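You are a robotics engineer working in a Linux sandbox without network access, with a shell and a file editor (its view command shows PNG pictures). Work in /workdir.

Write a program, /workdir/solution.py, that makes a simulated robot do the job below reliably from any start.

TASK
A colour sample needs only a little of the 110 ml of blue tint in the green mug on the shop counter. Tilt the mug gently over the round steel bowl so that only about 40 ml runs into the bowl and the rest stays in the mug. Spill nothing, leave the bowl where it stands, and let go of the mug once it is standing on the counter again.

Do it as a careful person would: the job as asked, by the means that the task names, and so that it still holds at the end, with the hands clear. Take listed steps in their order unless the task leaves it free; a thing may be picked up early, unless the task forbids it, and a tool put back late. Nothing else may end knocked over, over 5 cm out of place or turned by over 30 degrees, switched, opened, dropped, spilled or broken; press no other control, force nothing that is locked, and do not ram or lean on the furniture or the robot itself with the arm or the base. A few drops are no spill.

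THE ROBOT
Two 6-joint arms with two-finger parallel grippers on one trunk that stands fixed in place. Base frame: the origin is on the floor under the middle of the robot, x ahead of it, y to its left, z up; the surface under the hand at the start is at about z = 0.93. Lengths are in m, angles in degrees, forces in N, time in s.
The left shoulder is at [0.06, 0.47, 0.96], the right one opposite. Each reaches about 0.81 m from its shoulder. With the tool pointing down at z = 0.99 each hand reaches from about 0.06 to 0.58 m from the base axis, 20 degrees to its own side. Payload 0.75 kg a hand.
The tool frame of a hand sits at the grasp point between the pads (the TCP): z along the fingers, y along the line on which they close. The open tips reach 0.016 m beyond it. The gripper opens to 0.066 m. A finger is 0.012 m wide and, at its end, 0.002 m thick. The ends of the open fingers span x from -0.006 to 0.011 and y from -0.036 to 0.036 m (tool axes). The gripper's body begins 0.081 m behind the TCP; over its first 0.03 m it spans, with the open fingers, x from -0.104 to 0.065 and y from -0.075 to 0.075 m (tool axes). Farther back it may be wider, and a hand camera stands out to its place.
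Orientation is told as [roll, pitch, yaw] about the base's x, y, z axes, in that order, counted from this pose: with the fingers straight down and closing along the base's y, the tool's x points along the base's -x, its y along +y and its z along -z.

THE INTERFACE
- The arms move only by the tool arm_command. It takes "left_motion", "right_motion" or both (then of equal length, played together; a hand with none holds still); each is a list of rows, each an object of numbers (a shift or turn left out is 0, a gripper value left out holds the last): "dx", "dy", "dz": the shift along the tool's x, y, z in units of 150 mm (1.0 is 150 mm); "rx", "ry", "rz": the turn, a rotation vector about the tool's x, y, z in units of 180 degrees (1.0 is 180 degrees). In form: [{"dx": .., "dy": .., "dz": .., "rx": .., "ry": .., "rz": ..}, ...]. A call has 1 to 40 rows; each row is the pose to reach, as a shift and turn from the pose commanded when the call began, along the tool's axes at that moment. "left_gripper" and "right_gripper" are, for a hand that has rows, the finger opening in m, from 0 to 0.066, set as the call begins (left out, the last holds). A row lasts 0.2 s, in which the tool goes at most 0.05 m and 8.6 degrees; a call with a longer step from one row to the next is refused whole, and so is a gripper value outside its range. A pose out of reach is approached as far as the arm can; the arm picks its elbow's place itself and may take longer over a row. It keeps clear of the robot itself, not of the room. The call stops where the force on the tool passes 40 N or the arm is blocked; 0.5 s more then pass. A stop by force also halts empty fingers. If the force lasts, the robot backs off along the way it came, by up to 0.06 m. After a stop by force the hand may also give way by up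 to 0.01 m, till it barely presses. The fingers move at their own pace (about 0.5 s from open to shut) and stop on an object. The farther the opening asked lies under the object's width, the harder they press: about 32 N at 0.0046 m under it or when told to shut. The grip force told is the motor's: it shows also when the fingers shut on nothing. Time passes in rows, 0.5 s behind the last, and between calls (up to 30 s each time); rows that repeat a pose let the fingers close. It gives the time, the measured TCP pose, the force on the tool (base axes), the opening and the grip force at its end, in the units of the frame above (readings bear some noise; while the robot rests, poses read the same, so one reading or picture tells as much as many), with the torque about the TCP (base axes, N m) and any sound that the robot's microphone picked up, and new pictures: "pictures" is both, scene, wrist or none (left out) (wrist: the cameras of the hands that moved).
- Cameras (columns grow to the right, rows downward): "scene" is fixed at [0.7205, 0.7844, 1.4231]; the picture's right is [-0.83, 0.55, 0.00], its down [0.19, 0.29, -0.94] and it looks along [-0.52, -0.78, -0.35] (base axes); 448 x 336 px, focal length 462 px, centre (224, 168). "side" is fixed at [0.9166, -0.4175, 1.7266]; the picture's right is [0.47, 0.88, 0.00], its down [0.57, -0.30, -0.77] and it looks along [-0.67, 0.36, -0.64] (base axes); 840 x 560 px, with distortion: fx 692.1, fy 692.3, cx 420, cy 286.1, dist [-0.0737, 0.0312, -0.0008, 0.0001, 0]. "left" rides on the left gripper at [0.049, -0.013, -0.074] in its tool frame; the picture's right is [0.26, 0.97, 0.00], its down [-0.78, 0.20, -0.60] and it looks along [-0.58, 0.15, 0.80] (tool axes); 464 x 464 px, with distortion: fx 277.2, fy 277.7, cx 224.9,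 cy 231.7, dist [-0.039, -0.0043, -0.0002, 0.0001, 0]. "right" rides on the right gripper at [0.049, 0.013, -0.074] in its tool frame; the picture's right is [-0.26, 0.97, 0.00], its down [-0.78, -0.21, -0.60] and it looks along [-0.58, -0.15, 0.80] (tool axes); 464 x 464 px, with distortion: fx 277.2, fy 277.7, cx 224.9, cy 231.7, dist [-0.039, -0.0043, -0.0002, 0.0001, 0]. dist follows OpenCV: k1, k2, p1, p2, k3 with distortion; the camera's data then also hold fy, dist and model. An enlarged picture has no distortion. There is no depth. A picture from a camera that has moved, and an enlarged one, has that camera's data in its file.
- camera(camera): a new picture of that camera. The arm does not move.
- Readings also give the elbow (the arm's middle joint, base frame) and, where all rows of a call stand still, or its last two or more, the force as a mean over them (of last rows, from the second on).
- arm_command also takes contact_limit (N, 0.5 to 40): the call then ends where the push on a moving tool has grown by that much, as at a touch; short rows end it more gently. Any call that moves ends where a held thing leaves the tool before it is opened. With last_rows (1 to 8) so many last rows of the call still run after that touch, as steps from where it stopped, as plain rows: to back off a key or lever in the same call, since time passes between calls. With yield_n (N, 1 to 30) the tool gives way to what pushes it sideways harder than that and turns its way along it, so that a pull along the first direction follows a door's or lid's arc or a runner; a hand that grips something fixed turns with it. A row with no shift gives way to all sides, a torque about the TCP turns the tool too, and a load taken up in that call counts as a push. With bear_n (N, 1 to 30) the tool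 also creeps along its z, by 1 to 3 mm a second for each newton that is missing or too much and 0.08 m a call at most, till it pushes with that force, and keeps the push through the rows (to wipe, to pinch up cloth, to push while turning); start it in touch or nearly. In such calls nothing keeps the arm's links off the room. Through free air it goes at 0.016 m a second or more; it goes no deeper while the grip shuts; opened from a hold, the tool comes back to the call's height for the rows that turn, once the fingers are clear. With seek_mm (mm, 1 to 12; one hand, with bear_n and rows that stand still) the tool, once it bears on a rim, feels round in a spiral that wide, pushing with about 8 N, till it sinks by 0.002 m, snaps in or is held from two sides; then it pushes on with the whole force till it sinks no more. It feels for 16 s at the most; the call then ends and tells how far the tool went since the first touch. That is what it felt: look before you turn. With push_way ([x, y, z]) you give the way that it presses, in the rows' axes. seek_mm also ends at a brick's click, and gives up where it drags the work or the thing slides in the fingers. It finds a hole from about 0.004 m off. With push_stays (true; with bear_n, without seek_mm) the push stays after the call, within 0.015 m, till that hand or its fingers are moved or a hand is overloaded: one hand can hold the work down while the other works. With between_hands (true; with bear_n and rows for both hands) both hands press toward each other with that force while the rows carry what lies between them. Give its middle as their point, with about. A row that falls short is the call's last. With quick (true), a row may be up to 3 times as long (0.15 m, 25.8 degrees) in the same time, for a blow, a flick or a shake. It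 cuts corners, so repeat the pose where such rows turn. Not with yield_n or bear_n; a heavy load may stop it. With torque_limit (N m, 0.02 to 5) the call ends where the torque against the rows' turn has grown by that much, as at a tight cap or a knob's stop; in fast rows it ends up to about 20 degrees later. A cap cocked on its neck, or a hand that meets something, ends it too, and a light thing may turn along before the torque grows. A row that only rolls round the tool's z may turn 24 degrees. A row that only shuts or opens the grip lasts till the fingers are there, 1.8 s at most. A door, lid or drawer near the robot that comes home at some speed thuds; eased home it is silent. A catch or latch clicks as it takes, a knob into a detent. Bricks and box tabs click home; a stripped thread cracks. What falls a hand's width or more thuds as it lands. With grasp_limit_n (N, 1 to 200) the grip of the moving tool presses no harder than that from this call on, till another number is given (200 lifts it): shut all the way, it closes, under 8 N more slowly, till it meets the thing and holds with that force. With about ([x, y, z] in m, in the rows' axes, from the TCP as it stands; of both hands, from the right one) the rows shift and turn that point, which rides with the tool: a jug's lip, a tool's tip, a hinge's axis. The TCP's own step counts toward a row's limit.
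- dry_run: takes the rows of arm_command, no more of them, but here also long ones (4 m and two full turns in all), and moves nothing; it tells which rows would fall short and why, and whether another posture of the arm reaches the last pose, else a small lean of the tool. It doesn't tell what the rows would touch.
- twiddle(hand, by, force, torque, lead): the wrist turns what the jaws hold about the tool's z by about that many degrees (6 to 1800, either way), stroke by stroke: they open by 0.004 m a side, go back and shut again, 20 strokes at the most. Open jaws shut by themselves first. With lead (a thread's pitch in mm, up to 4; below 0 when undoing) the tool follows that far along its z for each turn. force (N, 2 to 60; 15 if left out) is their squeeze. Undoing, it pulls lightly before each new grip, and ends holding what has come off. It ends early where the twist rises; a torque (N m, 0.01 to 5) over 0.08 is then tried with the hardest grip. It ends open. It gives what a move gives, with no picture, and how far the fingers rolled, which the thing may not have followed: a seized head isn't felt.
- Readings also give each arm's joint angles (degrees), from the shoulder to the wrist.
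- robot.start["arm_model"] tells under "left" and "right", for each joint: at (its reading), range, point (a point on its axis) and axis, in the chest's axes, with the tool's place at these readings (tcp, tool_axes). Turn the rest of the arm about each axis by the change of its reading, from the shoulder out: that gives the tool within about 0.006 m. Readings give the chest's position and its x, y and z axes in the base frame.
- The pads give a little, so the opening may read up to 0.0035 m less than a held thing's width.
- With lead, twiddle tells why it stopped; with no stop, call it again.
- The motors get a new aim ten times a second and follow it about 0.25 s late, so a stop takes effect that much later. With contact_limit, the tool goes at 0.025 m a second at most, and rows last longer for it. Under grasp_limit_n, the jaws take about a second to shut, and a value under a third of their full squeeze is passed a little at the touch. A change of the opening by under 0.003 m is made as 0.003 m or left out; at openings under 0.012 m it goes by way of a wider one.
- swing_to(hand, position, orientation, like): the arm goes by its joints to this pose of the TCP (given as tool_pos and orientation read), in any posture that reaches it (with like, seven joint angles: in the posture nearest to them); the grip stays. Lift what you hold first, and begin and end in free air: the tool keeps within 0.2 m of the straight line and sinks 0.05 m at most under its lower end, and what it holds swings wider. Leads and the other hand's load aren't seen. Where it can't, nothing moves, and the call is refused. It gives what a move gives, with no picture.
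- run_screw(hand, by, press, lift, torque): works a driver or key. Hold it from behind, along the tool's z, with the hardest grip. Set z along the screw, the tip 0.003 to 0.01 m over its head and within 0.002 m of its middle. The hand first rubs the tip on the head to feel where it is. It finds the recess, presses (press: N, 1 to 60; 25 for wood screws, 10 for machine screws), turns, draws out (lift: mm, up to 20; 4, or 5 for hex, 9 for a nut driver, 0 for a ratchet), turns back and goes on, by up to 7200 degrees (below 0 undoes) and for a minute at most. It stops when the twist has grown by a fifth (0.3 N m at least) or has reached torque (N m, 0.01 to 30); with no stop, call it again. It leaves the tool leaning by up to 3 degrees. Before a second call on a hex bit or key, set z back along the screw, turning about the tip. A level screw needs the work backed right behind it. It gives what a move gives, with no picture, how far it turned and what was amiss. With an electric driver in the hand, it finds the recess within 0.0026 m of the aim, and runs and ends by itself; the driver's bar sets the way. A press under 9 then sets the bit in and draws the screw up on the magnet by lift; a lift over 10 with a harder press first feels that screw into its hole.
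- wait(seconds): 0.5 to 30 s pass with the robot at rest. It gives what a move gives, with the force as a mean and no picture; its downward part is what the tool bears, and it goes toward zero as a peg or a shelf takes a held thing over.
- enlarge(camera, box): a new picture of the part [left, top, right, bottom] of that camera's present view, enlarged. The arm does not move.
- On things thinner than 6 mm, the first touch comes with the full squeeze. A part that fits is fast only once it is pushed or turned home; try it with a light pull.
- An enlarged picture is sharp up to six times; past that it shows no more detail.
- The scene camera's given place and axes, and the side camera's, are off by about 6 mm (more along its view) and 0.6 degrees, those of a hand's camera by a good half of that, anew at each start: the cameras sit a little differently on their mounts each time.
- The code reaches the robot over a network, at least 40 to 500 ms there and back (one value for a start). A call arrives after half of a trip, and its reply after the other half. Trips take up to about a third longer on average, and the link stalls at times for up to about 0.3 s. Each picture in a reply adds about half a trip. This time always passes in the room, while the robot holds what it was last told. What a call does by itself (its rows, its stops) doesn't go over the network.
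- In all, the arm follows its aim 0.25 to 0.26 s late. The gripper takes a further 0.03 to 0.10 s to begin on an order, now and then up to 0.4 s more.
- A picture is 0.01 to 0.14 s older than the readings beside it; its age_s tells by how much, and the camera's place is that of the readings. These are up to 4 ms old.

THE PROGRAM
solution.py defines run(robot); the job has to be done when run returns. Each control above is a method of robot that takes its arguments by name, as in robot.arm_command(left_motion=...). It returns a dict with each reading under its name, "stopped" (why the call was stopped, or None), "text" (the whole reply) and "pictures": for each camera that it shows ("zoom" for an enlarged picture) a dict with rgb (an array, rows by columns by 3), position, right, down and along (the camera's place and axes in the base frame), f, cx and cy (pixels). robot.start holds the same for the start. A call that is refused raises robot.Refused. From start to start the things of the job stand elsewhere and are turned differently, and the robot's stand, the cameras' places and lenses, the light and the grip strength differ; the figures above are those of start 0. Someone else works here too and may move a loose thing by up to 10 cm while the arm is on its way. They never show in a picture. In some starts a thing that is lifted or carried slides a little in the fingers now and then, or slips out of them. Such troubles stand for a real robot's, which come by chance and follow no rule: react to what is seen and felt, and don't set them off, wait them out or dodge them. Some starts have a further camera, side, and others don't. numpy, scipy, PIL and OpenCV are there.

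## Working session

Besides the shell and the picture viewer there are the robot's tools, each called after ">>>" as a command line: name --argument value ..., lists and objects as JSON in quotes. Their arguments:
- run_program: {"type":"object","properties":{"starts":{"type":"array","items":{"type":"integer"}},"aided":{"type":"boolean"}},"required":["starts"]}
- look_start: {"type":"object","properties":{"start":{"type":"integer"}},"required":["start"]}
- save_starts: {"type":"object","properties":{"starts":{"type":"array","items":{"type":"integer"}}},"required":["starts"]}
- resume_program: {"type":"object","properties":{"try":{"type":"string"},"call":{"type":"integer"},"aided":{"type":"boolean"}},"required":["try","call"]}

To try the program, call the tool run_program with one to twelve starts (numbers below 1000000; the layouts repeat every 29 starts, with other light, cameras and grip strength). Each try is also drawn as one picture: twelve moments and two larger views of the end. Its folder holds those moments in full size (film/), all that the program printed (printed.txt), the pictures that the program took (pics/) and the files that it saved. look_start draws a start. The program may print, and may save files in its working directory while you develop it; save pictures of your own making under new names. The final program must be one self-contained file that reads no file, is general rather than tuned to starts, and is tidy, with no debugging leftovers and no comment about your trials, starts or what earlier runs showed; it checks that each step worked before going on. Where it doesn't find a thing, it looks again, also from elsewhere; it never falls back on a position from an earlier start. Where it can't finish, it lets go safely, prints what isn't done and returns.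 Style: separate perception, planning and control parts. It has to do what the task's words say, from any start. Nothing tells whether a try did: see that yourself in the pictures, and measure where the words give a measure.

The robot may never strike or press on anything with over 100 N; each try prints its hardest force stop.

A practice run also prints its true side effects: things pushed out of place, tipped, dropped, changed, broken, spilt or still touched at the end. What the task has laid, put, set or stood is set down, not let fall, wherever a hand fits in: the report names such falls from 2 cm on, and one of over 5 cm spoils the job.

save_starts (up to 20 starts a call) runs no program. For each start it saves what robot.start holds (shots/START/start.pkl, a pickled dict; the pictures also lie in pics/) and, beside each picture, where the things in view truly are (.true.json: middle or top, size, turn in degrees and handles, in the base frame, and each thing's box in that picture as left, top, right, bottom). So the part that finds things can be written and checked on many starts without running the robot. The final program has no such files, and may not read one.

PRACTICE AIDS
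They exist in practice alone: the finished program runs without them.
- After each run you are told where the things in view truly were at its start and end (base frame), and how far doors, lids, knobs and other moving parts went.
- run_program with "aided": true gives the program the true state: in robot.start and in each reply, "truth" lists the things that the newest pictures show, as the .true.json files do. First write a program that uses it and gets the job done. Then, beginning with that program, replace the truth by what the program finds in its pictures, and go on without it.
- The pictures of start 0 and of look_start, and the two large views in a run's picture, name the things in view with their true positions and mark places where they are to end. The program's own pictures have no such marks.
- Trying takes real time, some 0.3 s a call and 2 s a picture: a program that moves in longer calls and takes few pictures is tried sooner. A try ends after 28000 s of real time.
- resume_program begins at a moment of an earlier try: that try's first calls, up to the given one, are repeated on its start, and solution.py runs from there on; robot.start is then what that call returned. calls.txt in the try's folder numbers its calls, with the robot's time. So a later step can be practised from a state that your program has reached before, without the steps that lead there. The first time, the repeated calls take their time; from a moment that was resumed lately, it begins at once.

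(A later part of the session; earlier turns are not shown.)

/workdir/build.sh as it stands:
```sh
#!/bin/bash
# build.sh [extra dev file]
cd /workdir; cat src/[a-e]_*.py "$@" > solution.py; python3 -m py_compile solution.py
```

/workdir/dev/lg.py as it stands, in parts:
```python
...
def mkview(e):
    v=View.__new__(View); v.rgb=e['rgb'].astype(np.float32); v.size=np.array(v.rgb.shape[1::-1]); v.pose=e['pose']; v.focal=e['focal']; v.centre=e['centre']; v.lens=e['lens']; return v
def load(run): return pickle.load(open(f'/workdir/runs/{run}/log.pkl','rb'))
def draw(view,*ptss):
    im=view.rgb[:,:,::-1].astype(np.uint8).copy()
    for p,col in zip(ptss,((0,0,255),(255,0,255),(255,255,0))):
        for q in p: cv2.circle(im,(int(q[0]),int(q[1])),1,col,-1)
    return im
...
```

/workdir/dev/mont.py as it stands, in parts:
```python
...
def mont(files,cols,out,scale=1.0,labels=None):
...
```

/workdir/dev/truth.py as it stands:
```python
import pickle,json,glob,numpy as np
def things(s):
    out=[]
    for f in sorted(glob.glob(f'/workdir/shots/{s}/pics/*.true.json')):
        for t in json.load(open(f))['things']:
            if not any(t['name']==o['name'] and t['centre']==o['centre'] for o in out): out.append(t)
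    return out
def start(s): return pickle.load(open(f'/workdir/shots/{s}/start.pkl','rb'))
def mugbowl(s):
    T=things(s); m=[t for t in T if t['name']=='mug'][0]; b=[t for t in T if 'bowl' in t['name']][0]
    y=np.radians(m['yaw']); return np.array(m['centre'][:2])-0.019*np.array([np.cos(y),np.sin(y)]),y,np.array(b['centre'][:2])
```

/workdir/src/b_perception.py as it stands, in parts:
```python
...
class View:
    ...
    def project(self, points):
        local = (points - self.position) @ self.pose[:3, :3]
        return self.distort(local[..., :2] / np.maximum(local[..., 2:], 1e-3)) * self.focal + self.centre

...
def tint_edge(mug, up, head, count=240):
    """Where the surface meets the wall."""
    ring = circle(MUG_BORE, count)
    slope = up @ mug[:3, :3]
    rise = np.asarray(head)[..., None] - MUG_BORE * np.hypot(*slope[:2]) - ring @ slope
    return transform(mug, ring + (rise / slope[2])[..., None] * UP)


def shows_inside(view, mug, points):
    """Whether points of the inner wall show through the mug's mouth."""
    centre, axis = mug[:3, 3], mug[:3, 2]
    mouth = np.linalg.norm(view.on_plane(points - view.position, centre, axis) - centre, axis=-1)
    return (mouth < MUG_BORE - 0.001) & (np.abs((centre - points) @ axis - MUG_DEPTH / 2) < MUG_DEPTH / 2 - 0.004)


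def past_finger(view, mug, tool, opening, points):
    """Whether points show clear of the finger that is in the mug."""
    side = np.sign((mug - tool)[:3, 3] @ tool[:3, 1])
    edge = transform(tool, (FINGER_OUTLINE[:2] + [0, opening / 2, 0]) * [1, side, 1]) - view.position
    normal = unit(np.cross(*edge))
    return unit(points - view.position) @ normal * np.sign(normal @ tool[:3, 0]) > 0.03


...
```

```bash
cd /workdir; cat src/e_job.py dev/trace.py
```

```text
# --------------------------------------------------------------------------
# Control: the job
# --------------------------------------------------------------------------

# Where the cameras are aimed in a search: x, and y counted toward the hand's own side.
SEARCH_TARGETS = [(0.42, 0.15), (0.38, 0.35), (0.42, -0.08), (0.3, 0.1), (0.4, 0.58), (0.56, 0.2)]
ROUNDS = 12
POUR_STEPS = 40
NEAR_HEAD = -0.003            # of the tint just before it runs
MOST_HEAD = 0.006             # beyond this it would gush
RUN_ON = 2.0                  # what still runs out while the mug is tilted back
TOP_UP_FROM = 6.0             # a shortfall in the standing mug for which it is taken up again


class NotFound(Exception):
    """A thing shows from nowhere."""


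class Job:
    def __init__(self, robot):
        self.robot = robot
        self.hands = [Hand(robot, side) for side in ("left", "right")]
        self.bowl = None              # the middle of its rim
        self.watch = {}               # for each hand, where it aimed to see the bowl and what it saw
        self.mug = None               # its pose on the counter
        self.volume = None            # what is in the mug
        self.rest = None              # what is to stay in it
        self.relayed = False
        self.tilted = False

    def other(self, hand):
        return self.hands[hand is self.hands[0]]

    # Finding the things

    def search(self, vessel, hands):
        for x, y in SEARCH_TARGETS:
            for hand in hands:
                hand.swing(lookout(hand.arm, np.array([x, y * np.sign(hand.arm.shoulder[1]), vessel.rim_z])))
                seen = hand.find(vessel)
                if seen:
                    return seen.place
        raise NotFound(f"the {vessel.name} was not found")

    def watch_bowl(self, hand, place):
        """Aim this hand's camera at the bowl, and note what it sees."""
        self.watch.pop(hand, None)
        for offset in ([0, 0, 0], [0, 0, -0.05], [-0.05, 0, 0], [0.05, 0, 0]):
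            post = lookout(hand.arm, place + offset)
            hand.swing(post)
            seen = hand.find(BOWL)
            if seen and np.linalg.norm(seen.place - place) < 0.12:
                self.watch[hand] = post, seen
                return

    def locate_bowl(self):
        """Fix the bowl's place from both sides."""
        place = self.search(BOWL, self.hands) if self.bowl is None else self.bowl
        for _ in range(3):
            for hand in self.hands:
                self.watch_bowl(hand, place)
            sightings = [seen for _, seen in self.watch.values()]
            if not sightings:
                place = self.search(BOWL, self.hands)
            elif np.linalg.norm(sightings[0].place - sightings[-1].place) < 0.05:
                self.bowl = fuse(sightings)
                return
        raise Trouble("the cameras do not agree on the bowl's place")

    def bowl_has_moved(self, hand):
        """Check the bowl with the free hand's camera, and follow it if someone has moved it.  None if it is hidden."""
        post, before = self.watch.get(hand, (hand.pose, None))
        seen = hand.sight(BOWL, before.place if before else self.bowl, least=0.3) or hand.find(BOWL)
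        if not seen or np.linalg.norm(seen.place - self.bowl) > 0.14:
            return None
        move = (seen.raw_place - before.raw_place) * [1, 1, 0] if before else seen.place - self.bowl
        if np.linalg.norm(move) < (0.015 if before else 0.025):
            return False
        self.bowl, self.watch[hand] = self.bowl + move, (post, seen)
        return True

    def make_room_for(self, hand):
        idle = self.other(hand)
        idle.swing(self.watch[idle][0] if idle in self.watch else lookout(idle.arm, self.bowl))

    def inspect_mug(self, hand=None):
        """Look down into the standing mug for its pose and contents.  Returns the hand that looked."""
        place = self.search(MUG, self.hands) if self.mug is None else self.mug[:3, 3]
        for attempt in range(6):
            nearest = sorted(self.hands, key=lambda one: (one is not hand, np.linalg.norm(one.arm.shoulder - place)))
            options = [(one, pose) for one in nearest for pose in overlooks(one.arm, place)]
            if not options:
                break
            looker, pose = options[attempt % len(options)]
            self.make_room_for(looker)
            looker.swing(pose)
            gauge = looker.gauge_standing()
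            if not gauge:
                seen = looker.find(MUG)
                place = seen.place if seen else self.search(MUG, nearest)
                continue
            mug, volume = gauge
            aimed, place = place, mug[:3, 3]
            if np.linalg.norm((place - aimed)[:2]) < 0.035:
                self.mug, self.volume = standing(place, bearing(mug[:3, 0])), volume
                if not self.tilted:
                    self.rest = self.volume - DOSE
                return looker
        raise NotFound("the standing mug's handle and contents could not be made out")

    # Moving the mug

    def plan(self):
        """Choose a hand and a hold, from a look at the mug with that hand's own camera."""
        hand = None
        for _ in range(3):
            looker = self.inspect_mug(hand)
            plan = plan_job([one.arm for one in self.hands], self.mug, self.bowl,
                            pour_tilts(self.volume, self.rest), self.relayed)
            if not plan:
                raise Trouble("no arm reaches both the mug and the bowl")
            hand = next(one for one in self.hands if one.arm is plan.arm)
            if hand is looker:
                return hand, plan
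        self.make_room_for(hand)
        return hand, plan

    def carry(self, hand, goal, firmly=True):
        """Take the mug to this pose, with an eye on how it sits in the fingers; `firmly` gives up if it has slid far."""
        _, mugs = carry(hand.arm, hand.hold, hand.mug, goal, self.bowl)
        rows = np.concatenate([[0], np.cumsum(rows_between(mugs @ hand.hold, STEADY))])
        ends = np.searchsorted(rows, np.linspace(0, rows[-1], int(rows[-1] / 9) + 2)).clip(max=len(mugs) - 1)
        for first, last in zip(ends, ends[1:]):
            if firmly and hand.has_slid():
                raise Trouble("the mug has slid in the fingers")
            if last > first:
                hand.bring(mugs[first:last + 1], STEADY)
                hand.check_hold()
        hand.move(goal @ hand.hold, GENTLE)

    def set_down(self, hand, home, near, firmly=False):
        spot = plan_set_down(hand.arm, hand.hold, hand.mug, home, near, self.bowl)
        if rows_between(np.array([hand.mug, spot]), (0.04, 15.0))[0] > 1:
            self.carry(hand, lifted(spot), firmly)
        self.mug = standing(spot[:3, 3], bearing(spot[:3, 0]))
        hand.stand_mug(spot)

    # Pouring

    def stage(self, hand, tilts):
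        """Bring the lip over the bowl at the first tilt.  Returns the stance."""
        self.bowl_has_moved(self.other(hand))
        for _ in range(3):
            plan = plan_pour(hand.arm, hand.hold, hand.mug, self.bowl, tilts)
            if not plan:
                break
            stance = plan[1]
            self.carry(hand, pouring(stance, tilts[0], hand.hold, self.bowl))
            reach = hand.arm.margin(pouring(stance, tilts[1:], hand.hold, self.bowl) @ hand.hold)
            if not self.bowl_has_moved(self.other(hand)) and reach > -4:
                return stance
        raise Trouble("the mug could not be brought over the bowl")

    def tilt_to(self, hand, stance, tilt, pace=GENTLE):
        if hand.has_slid():
            raise Trouble("the mug has slid in the fingers")
        hand.move(pouring(stance, tilt, hand.hold, self.bowl) @ hand.hold, pace)

    def pour(self, hand):
        """Tilt in ever smaller steps while the meter follows the tint, and tilt back when the rest is left."""
        tilts = pour_tilts(self.volume, self.rest)
        stance = self.stage(hand, tilts)
        try:
            tilt = tilt_for(self.volume, NEAR_HEAD) - Meter(hand, self.volume).tilt
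            tilt += angle_between(hand.mug[:3, 2], UP)
            self.tilted = True
            self.tilt_to(hand, stance, tilt)
            self.robot.wait(seconds=1.0)
            meter = Meter(hand, self.volume)
            for _ in range(POUR_STEPS):
                due = self.volume - self.rest
                if due < RUN_ON:
                    break
                step = max(np.clip((due - 7) / 9, 0.3, 2.5), 0.5 * (tilt_for(self.volume, POUR_HEAD) - meter.tilt))
                tilt += min(step, tilt_for(self.volume, MOST_HEAD) - meter.tilt)
                self.tilt_to(hand, stance, tilt)
                self.volume = meter.read()
        finally:
            if hand.hold is not None:
                back = np.linspace(angle_between(hand.mug[:3, 2], UP), tilts[0], 8)
                hand.bring(pouring(stance, back, hand.hold, self.bowl), CAREFUL)
        hand.check_hold()

    # The whole

    def work_round(self):
        """Pick the mug up once, to stand it nearer or to pour.  Returns whether the dose is then in the bowl."""
        self.locate_bowl()
        hand, plan = self.plan()
        if self.volume < self.rest + TOP_UP_FROM:
            return True
        hand.pick(self.mug, plan.hold)
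        if plan.relay is not None:
            self.bowl_has_moved(self.other(hand))
            relay = shift((hand.home[2, 3] - MUG.rim_z) * UP) @ plan.relay
            self.set_down(hand, relay, relay, firmly=True)
            self.relayed = True
            return False
        self.pour(hand)
        self.set_down(hand, hand.home, hand.home)
        self.inspect_mug(hand)
        return self.volume < self.rest + TOP_UP_FROM

    def free_hands(self):
        """Stand a held mug on the nearest free place of the counter, and draw the fingers off it."""
        for hand in self.hands:
            for _ in range(5):
                try:
                    if hand.hold is not None:
                        hand.grip(0.0)
                        hand.check_hold()
                        self.set_down(hand, hand.home, hand.mug)
                    elif hand.at_mug:
                        hand.withdraw()
                except Trouble as trouble:
                    print(f"While freeing the hand, {trouble}.")

    def run(self):
        done = False
        for _ in range(ROUNDS):
            try:
                done = self.work_round()
            except Trouble as trouble:
                print(f"Beginning anew: {trouble}.")
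                self.free_hands()
            except NotFound as trouble:
                print(f"Giving up: {trouble}.")
                break
            if done:
                break
        self.free_hands()
        for hand in self.hands:
            hand.swing(lookout(hand.arm, hand.arm.shoulder + [0.4, 0, 0]))
        poured = self.rest + DOSE - self.volume if self.tilted else 0.0
        print(f"{'Done' if done else 'Not done'}: about {poured:.0f} ml of {DOSE:.0f} ml have been poured.")


def run(robot):
    Job(robot).run()


# ---- dev tracing ----
import pickle, traceback
np.set_printoptions(precision=3, suppress=True, linewidth=170)
LOG=[]; STATE={}
class Proxy:
    def __init__(s,r): s.r=r; s.start=r.start; s.Refused=r.Refused
    def __getattr__(s,n):
        f=getattr(s.r,n)
        def g(**k):
            o=f(**k)
            if o.get('time_s') is not None: STATE['t']=o['time_s']
            if 'truth' in o and n in('camera','enlarge'):
                T=o['truth']; STATE['truth']=T['things'] if isinstance(T,dict) else T
            if n=='arm_command':
                for side in('left','right'):
                    if side+'_motion' in k: STATE['F']=max(STATE.get('F',0),np.linalg.norm(o[side+'_ft_force']))
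            return o
        return g
def P(*a): print('%4.0f'%STATE.get('t',0),*a)
def tmug():
    t=[t for t in STATE.get('truth',[]) if t['name']=='mug']; return t[0] if t else None
def keep(tag,v,**k):
    LOG.append(dict(tag=tag,rgb=v.rgb.astype(np.uint8),pose=v.pose,focal=v.focal,centre=v.centre,lens=v.lens,truth=tmug(),t=STATE.get('t'),**k))
def holdtxt(h):
    G=h.hold; r=level(bearing(G[:3,3])); t=np.cross(UP,r)
    return 'r%.1f d%.1f lean %.1f/%.1f az%.0f w%.1f'%(1e3*np.hypot(*G[:2,3]),-1e3*G[2,3],np.degrees(np.arcsin(G[:3,2]@t)),np.degrees(np.arcsin(G[:3,2]@r)),bearing(G[:3,3]),h.opening*1e3)
def wrapm(cls,name,after):
    f=getattr(cls,name)
    def g(*a,**k):
        o=f(*a,**k); after(o,*a,**k); return o
    setattr(cls,name,g)
def _ch(o,h):
    t=tmug(); keep('hold',o,mug=h.mug,tool=h.pose,side=h.side)
    P('  hold',holdtxt(h),'tilt %.1f'%angle_between(h.mug[:3,2],UP),'true',t and t['tilt'],'F%.0f'%STATE.pop('F',0),'q',h.joints.round().astype(int))
wrapm(Hand,'check_hold',_ch)
wrapm(Job,'locate_bowl',lambda o,j:P('bowl',j.bowl,[s.place[:2] for _,s in j.watch.values()]))
wrapm(Job,'bowl_has_moved',lambda o,j,h:P('bowlcheck same') if o is False else P('BOWL','MOVED' if o else 'HIDDEN',j.bowl))
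wrapm(Job,'inspect_mug',lambda o,j,*a:P('mug',o.side,j.mug[:2,3],'hdl %.0f V %.1f rest %.1f'%(bearing(j.mug[:3,0]),j.volume,j.rest)))
wrapm(Job,'plan',lambda o,j:P('plan',o[0].side,'score %.1f az %.0f'%(o[1].score,bearing(o[1].hold[:3,3])),o[1].relay is not None and (o[1].relay[:2,3],round(bearing(o[1].relay[:3,0])))))
wrapm(Job,'stage',lambda o,j,h,t:P('stance lip %.0f heading %.0f inset %.0f'%(wrap(o.lip-bearing(h.hold[:3,3])),o.heading,1e3*np.linalg.norm(o.inset)),t.round()))
def _ms(o,m,sway,reach):
    LOG[-1].update(tag='meter',sway=sway,Vin=m.volume,mhold=m.hold,opening=m.hand.opening,surf=o,mtilt=m.tilt)
wrapm(Meter,'measure',_ms)
wrapm(Meter,'__init__',lambda o,m,*a:P('METER tilt %.1f offset %.1f up'%(m.tilt,m.offset*1e3),np.degrees(m.up[:2]).round(1)))
wrapm(Meter,'read',lambda o,m:P('V %.1f tilt %.1f head %.1f'%(o,m.tilt,1e3*head_for(o,m.tilt))))
_ft=fit_standing_tint
def fit_standing_tint(view,mug):
    g=_ft(view,mug); keep('stand',view,mug=mug,out=g)
    return g
_rf=Hand.refit
def _refit(h,mug,reach,sway):
    v,m=_rf(h,mug,reach,sway)
    if h.hold is None:
        keep('servo',v,mug=m,guess=mug,tool=h.pose)
        P('  servo',None if m is None else ((m[:3,3]-mug[:3,3])*1e3).round(),None if m is None else 'lean %.1f'%angle_between(m[:3,2],UP),'F%.0f'%STATE.pop('F',0))
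    return v,m
Hand.refit=_refit
def run(robot):
    import io,contextlib
    f=io.StringIO(); j=Job(Proxy(robot))
    try:
        with contextlib.redirect_stdout(f): j.run()
    except Exception: f.write(traceback.format_exc())
    open('full.txt','w').write(f.getvalue()); pickle.dump(LOG,open('log.pkl','wb'))
    L=f.getvalue().splitlines(); last=None
    for l in L:
        w=l.split()
        if l[:4].strip().isdigit() and w[1]=='V': last=l; continue
        if l[:4].strip().isdigit() and w[1] not in('mug','plan','stance','BOWL'): continue
        if last: print(last); last=None
        print(l[:130])
```

```bash
cd /workdir; grep -v "hold r\|servo" runs/018_start26/full.txt; echo; grep -v "hold r\|servo" runs/018_start5/full.txt;  echo; grep -v "hold r\|servo" runs/018_start29/full.txt; cat dev/e10.py
```

```text
  32 mug left [0.433 0.341] hdl -80 V 85.9 rest 45.9
  32 plan left score 11.2 az 130 False
Beginning anew: the mug has slid in the fingers.
 100 mug left [0.434 0.23 ] hdl -86 V 84.5 rest 44.5
 100 plan left score 11.2 az 100 False
 127 stance lip 139 heading 120 inset 12 [54. 61. 67. 73. 80.]
 127 METER tilt 54.7 offset -0.7 up [-1.5 -4.2]
 132 METER tilt 62.6 offset 3.6 up [ 6.2 -2.4]
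 135 V 78.2 tilt 67.2 head 0.9
 137 V 79.3 tilt 69.0 head 2.7
 139 V 73.6 tilt 71.8 head 4.2
 141 V 70.9 tilt 74.3 head 5.7
 143 V 65.1 tilt 74.5 head 4.8
 145 V 66.6 tilt 76.4 head 6.6
 147 V 61.7 tilt 75.1 head 4.6
 149 V 53.7 tilt 76.6 head 4.4
 150 V 63.9 tilt 76.7 head 6.3
 152 V 52.3 tilt 75.7 head 3.3
 154 V 53.3 tilt 77.1 head 4.7
 155 V 46.0 tilt 77.3 head 3.4
 211 mug left [0.434 0.23 ] hdl -78 V 49.7 rest 44.5
Done: about 35 ml of 40 ml have been poured.

  15 mug left [0.39  0.393] hdl -32 V 75.9 rest 35.9
  15 plan left score 13.5 az 150 False
  48 stance lip 154 heading 230 inset 0 [56. 62. 69. 75. 82.]
  48 METER tilt 57.0 offset -0.3 up [1.6 2.9]
  53 METER tilt 62.7 offset 0.1 up [1.4 1. ]
  56 V 76.3 tilt 65.3 head -1.3
  58 V 76.0 tilt 68.0 head 1.2
  61 V 67.8 tilt 71.6 head 2.9
  63 V 58.2 tilt 72.4 head 1.7
  66 V 56.9 tilt 74.8 head 3.5
  68 V 47.9 tilt 76.2 head 2.9
  70 V 42.8 tilt 76.8 head 2.3
  72 V 42.3 tilt 76.9 head 2.3
  74 V 38.1 tilt 78.3 head 2.5
  76 V 34.8 tilt 78.2 head 1.7
 108 mug left [0.387 0.389] hdl -26 V 33.7 rest 35.9
Done: about 42 ml of 40 ml have been poured.

  17 mug left [0.402 0.232] hdl 70 V 85.4 rest 45.4
  17 plan left score 13.0 az 60 False
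  54 stance lip 155 heading 210 inset 0 [54. 60. 67. 73. 79.]
  54 METER tilt 52.4 offset -0.4 up [-0.4  1.8]
  61 METER tilt 59.5 offset -0.9 up [-1.5  0.3]
  64 V 86.2 tilt 63.8 head -0.8
  67 V 79.6 tilt 66.5 head 0.5
  70 V 72.4 tilt 69.4 head 1.8
  73 V 67.9 tilt 71.1 head 2.5
  76 V 59.8 tilt 73.4 head 2.9
  78 V 48.7 tilt 73.9 head 1.0
  80 V 50.3 tilt 74.8 head 2.2
  83 V 43.2 tilt 75.3 head 1.1
 120 mug left [0.401 0.23 ] hdl 70 V 40.6 rest 45.4
Done: about 45 ml of 40 ml have been poured.

def _lb(j):
    T=j.robot.start['truth']; T=T['things'] if isinstance(T,dict) else T
    m=[t for t in T if t['name']=='mug'][0]; b=[t for t in T if 'bowl' in t['name']][0]
    d=np.array(m['centre'][:2])-b['centre'][:2]; j.bowl=np.r_[b['centre'][:2]+0.13*unit(d),1.0]
Job.locate_bowl=_lb
Job.bowl_has_moved=lambda j,h:False
```

```bash
cd /workdir; cat dev/lg.py; cat dev/f3.py; sed -n '/127 stance/,$p' runs/018_start26/full.txt | cut -c1-150 | head -60
```

```text
import pickle,time,sys
exec(open('/workdir/src/a_geometry.py').read()+open('/workdir/src/b_perception.py').read())
np.set_printoptions(precision=3, suppress=True, linewidth=190)
from mont import mont
def mkview(e):
    v=View.__new__(View); v.rgb=e['rgb'].astype(np.float32); v.size=np.array(v.rgb.shape[1::-1]); v.pose=e['pose']; v.focal=e['focal']; v.centre=e['centre']; v.lens=e['lens']; return v
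def load(run): return pickle.load(open(f'/workdir/runs/{run}/log.pkl','rb'))
def draw(view,*ptss):
    im=view.rgb[:,:,::-1].astype(np.uint8).copy()
    for p,col in zip(ptss,((0,0,255),(255,0,255),(255,255,0))):
        for q in p: cv2.circle(im,(int(q[0]),int(q[1])),1,col,-1)
    return im
if __name__=='__main__':
    log=load(sys.argv[1]); idx=[int(a) for a in sys.argv[4:]] or range(len(log))
    mont([draw(mkview(log[i])) for i in idx],int(sys.argv[2]),'/workdir/dev/m1.png',float(sys.argv[3]),[f"{i} {log[i]['tag']}" for i in idx])
from lg import *
from truth import start
for run,s,end in(('016_start29',29,24.5),('016_start5',5,14.0),('016_start14',14,36.3)):
  log=[e for e in load(run) if e['tag'] in('pre','top','back','low')]; e0=log[2]
  M=np.linalg.inv(e0['pose'])@fit_rim(mkview(e0),MUG,e0['mug'],0.005,4.0)
  for sway in(3.0,0.01):
    up=UP; R=[]
    for k,e in list(enumerate(log))[2:]:
        v=mkview(e); mug=v.pose@M; tool=v.pose@np.linalg.inv(e0['pose'])@e0['tool']
        r=fit_tilted_tint(v,mug,tool,0.0065,up,sway if k==2 else 0.01,np.arange(-.035,.012,.0003))
        if r is None: R.append((np.nan,np.nan)); continue
        u,h=r; R.append((angle_between(u,mug[:3,2]),h))
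        if k==2: up=u
    R=np.array(R)
    for bias in((0,2.4,4) if sway>1 else (1.3,)):
        t=R[:,0]-bias; off=head_for(e0['V0'],t[0])-R[0,1]; V=tint_volume(t,R[:,1]+off)
        print(run,'sway',sway,'bias',bias,'end',end,'top',V[2:-1:3].round(1),'back',V[3::3].round(1)[[0,1,-3,-2,-1]],'head',((R[:,1]+off)[2:-1:3]*1e3).round(1)[2:])
 127 stance lip 139 heading 120 inset 12 [54. 61. 67. 73. 80.]
 127   hold r35.1 d19.0 lean -10.5/1.0 az104 w4.3 tilt 54.2 true 55 F11 q [46 32 51 31 40 95]
 127 METER tilt 54.7 offset -0.7 up [-1.5 -4.2]
 132   hold r35.1 d19.0 lean -10.5/1.1 az104 w4.3 tilt 59.8 true 60 F32 q [46 29 63 45 29 79]
 132 METER tilt 62.6 offset 3.6 up [ 6.2 -2.4]
 135   hold r35.1 d18.9 lean -10.4/1.1 az104 w4.3 tilt 64.3 true 64 F28 q [46 26 68 55 25 69]
 135 V 78.2 tilt 67.2 head 0.9
 137   hold r35.1 d18.8 lean -10.2/1.1 az104 w4.3 tilt 66.3 true 66 F28 q [46 26 70 63 24 60]
 137 V 79.3 tilt 69.0 head 2.7
 139   hold r35.3 d18.6 lean -10.3/1.5 az104 w4.3 tilt 68.8 true 69 F27 q [46 25 74 77 21 46]
 139 V 73.6 tilt 71.8 head 4.2
 141   hold r35.2 d18.8 lean -10.3/1.3 az104 w4.3 tilt 71.5 true 71 F26 q [46 25 77 90 21 33]
 141 V 70.9 tilt 74.3 head 5.7
 143   hold r35.2 d18.9 lean -10.5/1.4 az104 w4.3 tilt 71.5 true 71 F21 q [45 24 78 92 22 30]
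 143 V 65.1 tilt 74.5 head 4.8
 145   hold r35.1 d18.8 lean -10.2/1.3 az104 w4.3 tilt 73.7 true 73 F18 q [ 45  24  79 100  22  22]
 145 V 66.6 tilt 76.4 head 6.6
 147   hold r35.2 d18.8 lean -10.2/1.3 az104 w4.3 tilt 72.2 true 71 F13 q [46 24 79 97 21 26]
 147 V 61.7 tilt 75.1 head 4.6
 149   hold r35.2 d18.6 lean -10.1/1.4 az104 w4.3 tilt 73.8 true 73 F11 q [ 45  24  79 100  22  22]
 149 V 53.7 tilt 76.6 head 4.4
 150   hold r35.1 d18.8 lean -10.2/1.4 az104 w4.3 tilt 73.8 true 73 F15 q [ 45  24  80 104  22  18]
 150 V 63.9 tilt 76.7 head 6.3
 152   hold r35.3 d18.7 lean -10.5/1.7 az103 w4.3 tilt 72.3 true 72 F14 q [ 45  24  80 100  21  21]
 152 V 52.3 tilt 75.7 head 3.3
 154   hold r35.1 d18.7 lean -10.1/1.4 az103 w4.3 tilt 74.3 true 73 F13 q [ 45  24  80 104  22  18]
 154 V 53.3 tilt 77.1 head 4.7
 155   hold r35.4 d18.7 lean -10.8/1.9 az103 w4.3 tilt 73.8 true 73 F3 q [ 45  24  79 103  22  18]
 155 V 46.0 tilt 77.3 head 3.4
 160   hold r35.2 d18.9 lean -10.5/1.6 az103 w4.3 tilt 55.1 true 56 F33 q [47 30 53 31 39 93]
 162   hold r35.3 d18.4 lean -8.5/0.9 az103 w4.1 tilt 35.6 true 36 F30 q [ 42  22  59  11  59 116]
 165   hold r35.3 d18.5 lean -8.9/1.1 az103 w4.1 tilt 19.2 true 20 F23 q [ 38  17  69   4  68 125]
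 168   hold r35.3 d18.4 lean -8.7/1.1 az103 w4.1 tilt 1.9 true 2 F21 q [ 28  16  74   4  82 129]
 211 mug left [0.434 0.23 ] hdl -78 V 49.7 rest 44.5
Done: about 35 ml of 40 ml have been poured.
```

```bash
cd /workdir/dev; cat > v1.py <<'E'
from lg import *
log=load(sys.argv[1]); ims=[];labs=[]
sel=[i for i,e in enumerate(log) if e['tag']=='meter']
if len(sys.argv)>4: sel=[sel[int(a)] for a in sys.argv[4:]]
for i in sel:
    e=log[i]; v=mkview(e); mug=e['tool']@np.linalg.inv(e['mhold'])
    pts=tint_edge(mug,*e['surf'],120); ok=shows_inside(v,mug,pts)&past_finger(v,mug,e['tool'],e['opening'],pts)
    ims.append(draw(v,v.project(pts[ok]))); labs.append('%d t%.0f %.1f'%(i,e['t'],e['mtilt']))
mont(ims,int(sys.argv[2]),'/workdir/dev/m1.png',float(sys.argv[3]),labs)
E
python3 v1.py 018_start26 4 0.55 0 1 2 4 6 8 9 10 11 12 13; cat mont.py
```

```text
import sys,cv2,numpy as np
def mont(files,cols,out,scale=1.0,labels=None):
    ims=[cv2.imread(f) if isinstance(f,str) else f for f in files]
    h=max(i.shape[0] for i in ims); w=max(i.shape[1] for i in ims)
    rows=(len(ims)+cols-1)//cols
    M=np.zeros((rows*h,cols*w,3),np.uint8)
    for k,i in enumerate(ims):
        i=i.copy()
        t=labels[k] if labels else (files[k][-28:] if isinstance(files[k],str) else str(k))
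        cv2.putText(i,t,(3,14),0,0.5,(0,0,0),3);cv2.putText(i,t,(3,14),0,0.5,(0,255,255),1)
        M[k//cols*h:k//cols*h+i.shape[0],k%cols*w:k%cols*w+i.shape[1]]=i
    if scale!=1: M=cv2.resize(M,None,fx=scale,fy=scale,interpolation=cv2.INTER_AREA if scale<1 else cv2.INTER_CUBIC)
    cv2.imwrite(out,M)
if __name__=='__main__':
    mont(sys.argv[4:],int(sys.argv[2]),sys.argv[1],float(sys.argv[3]))
```

View /workdir/dev/m1.png

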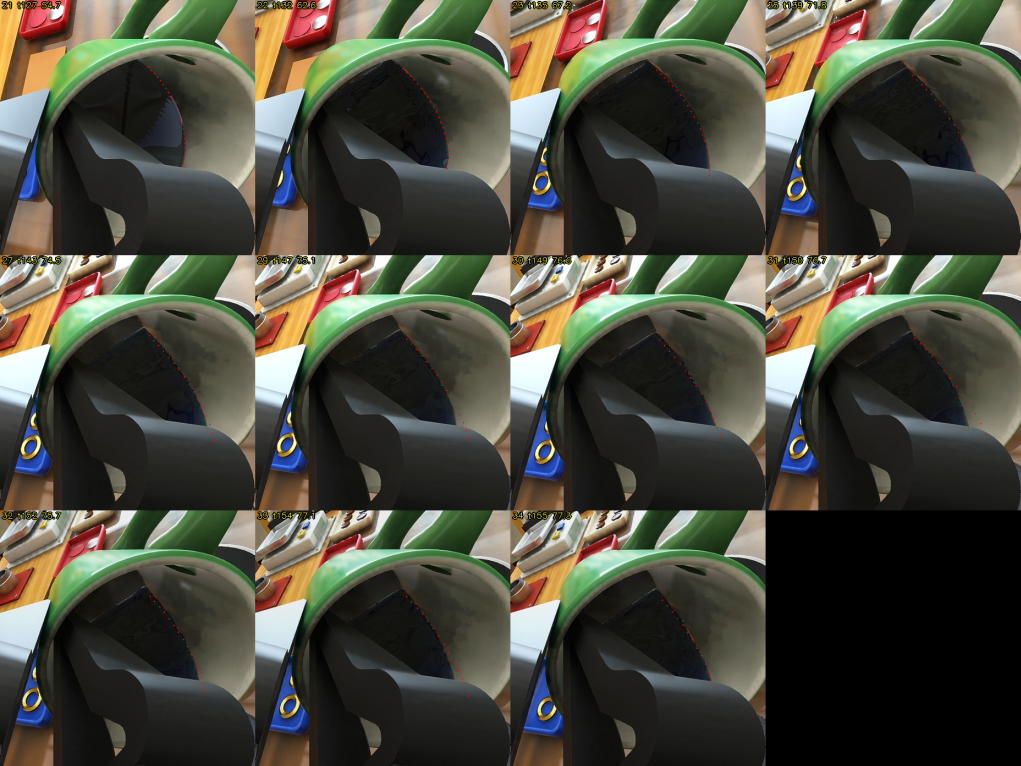

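```bash
cd /workdir; ./build.sh dev/trace.py
```

```text
(no output)
```

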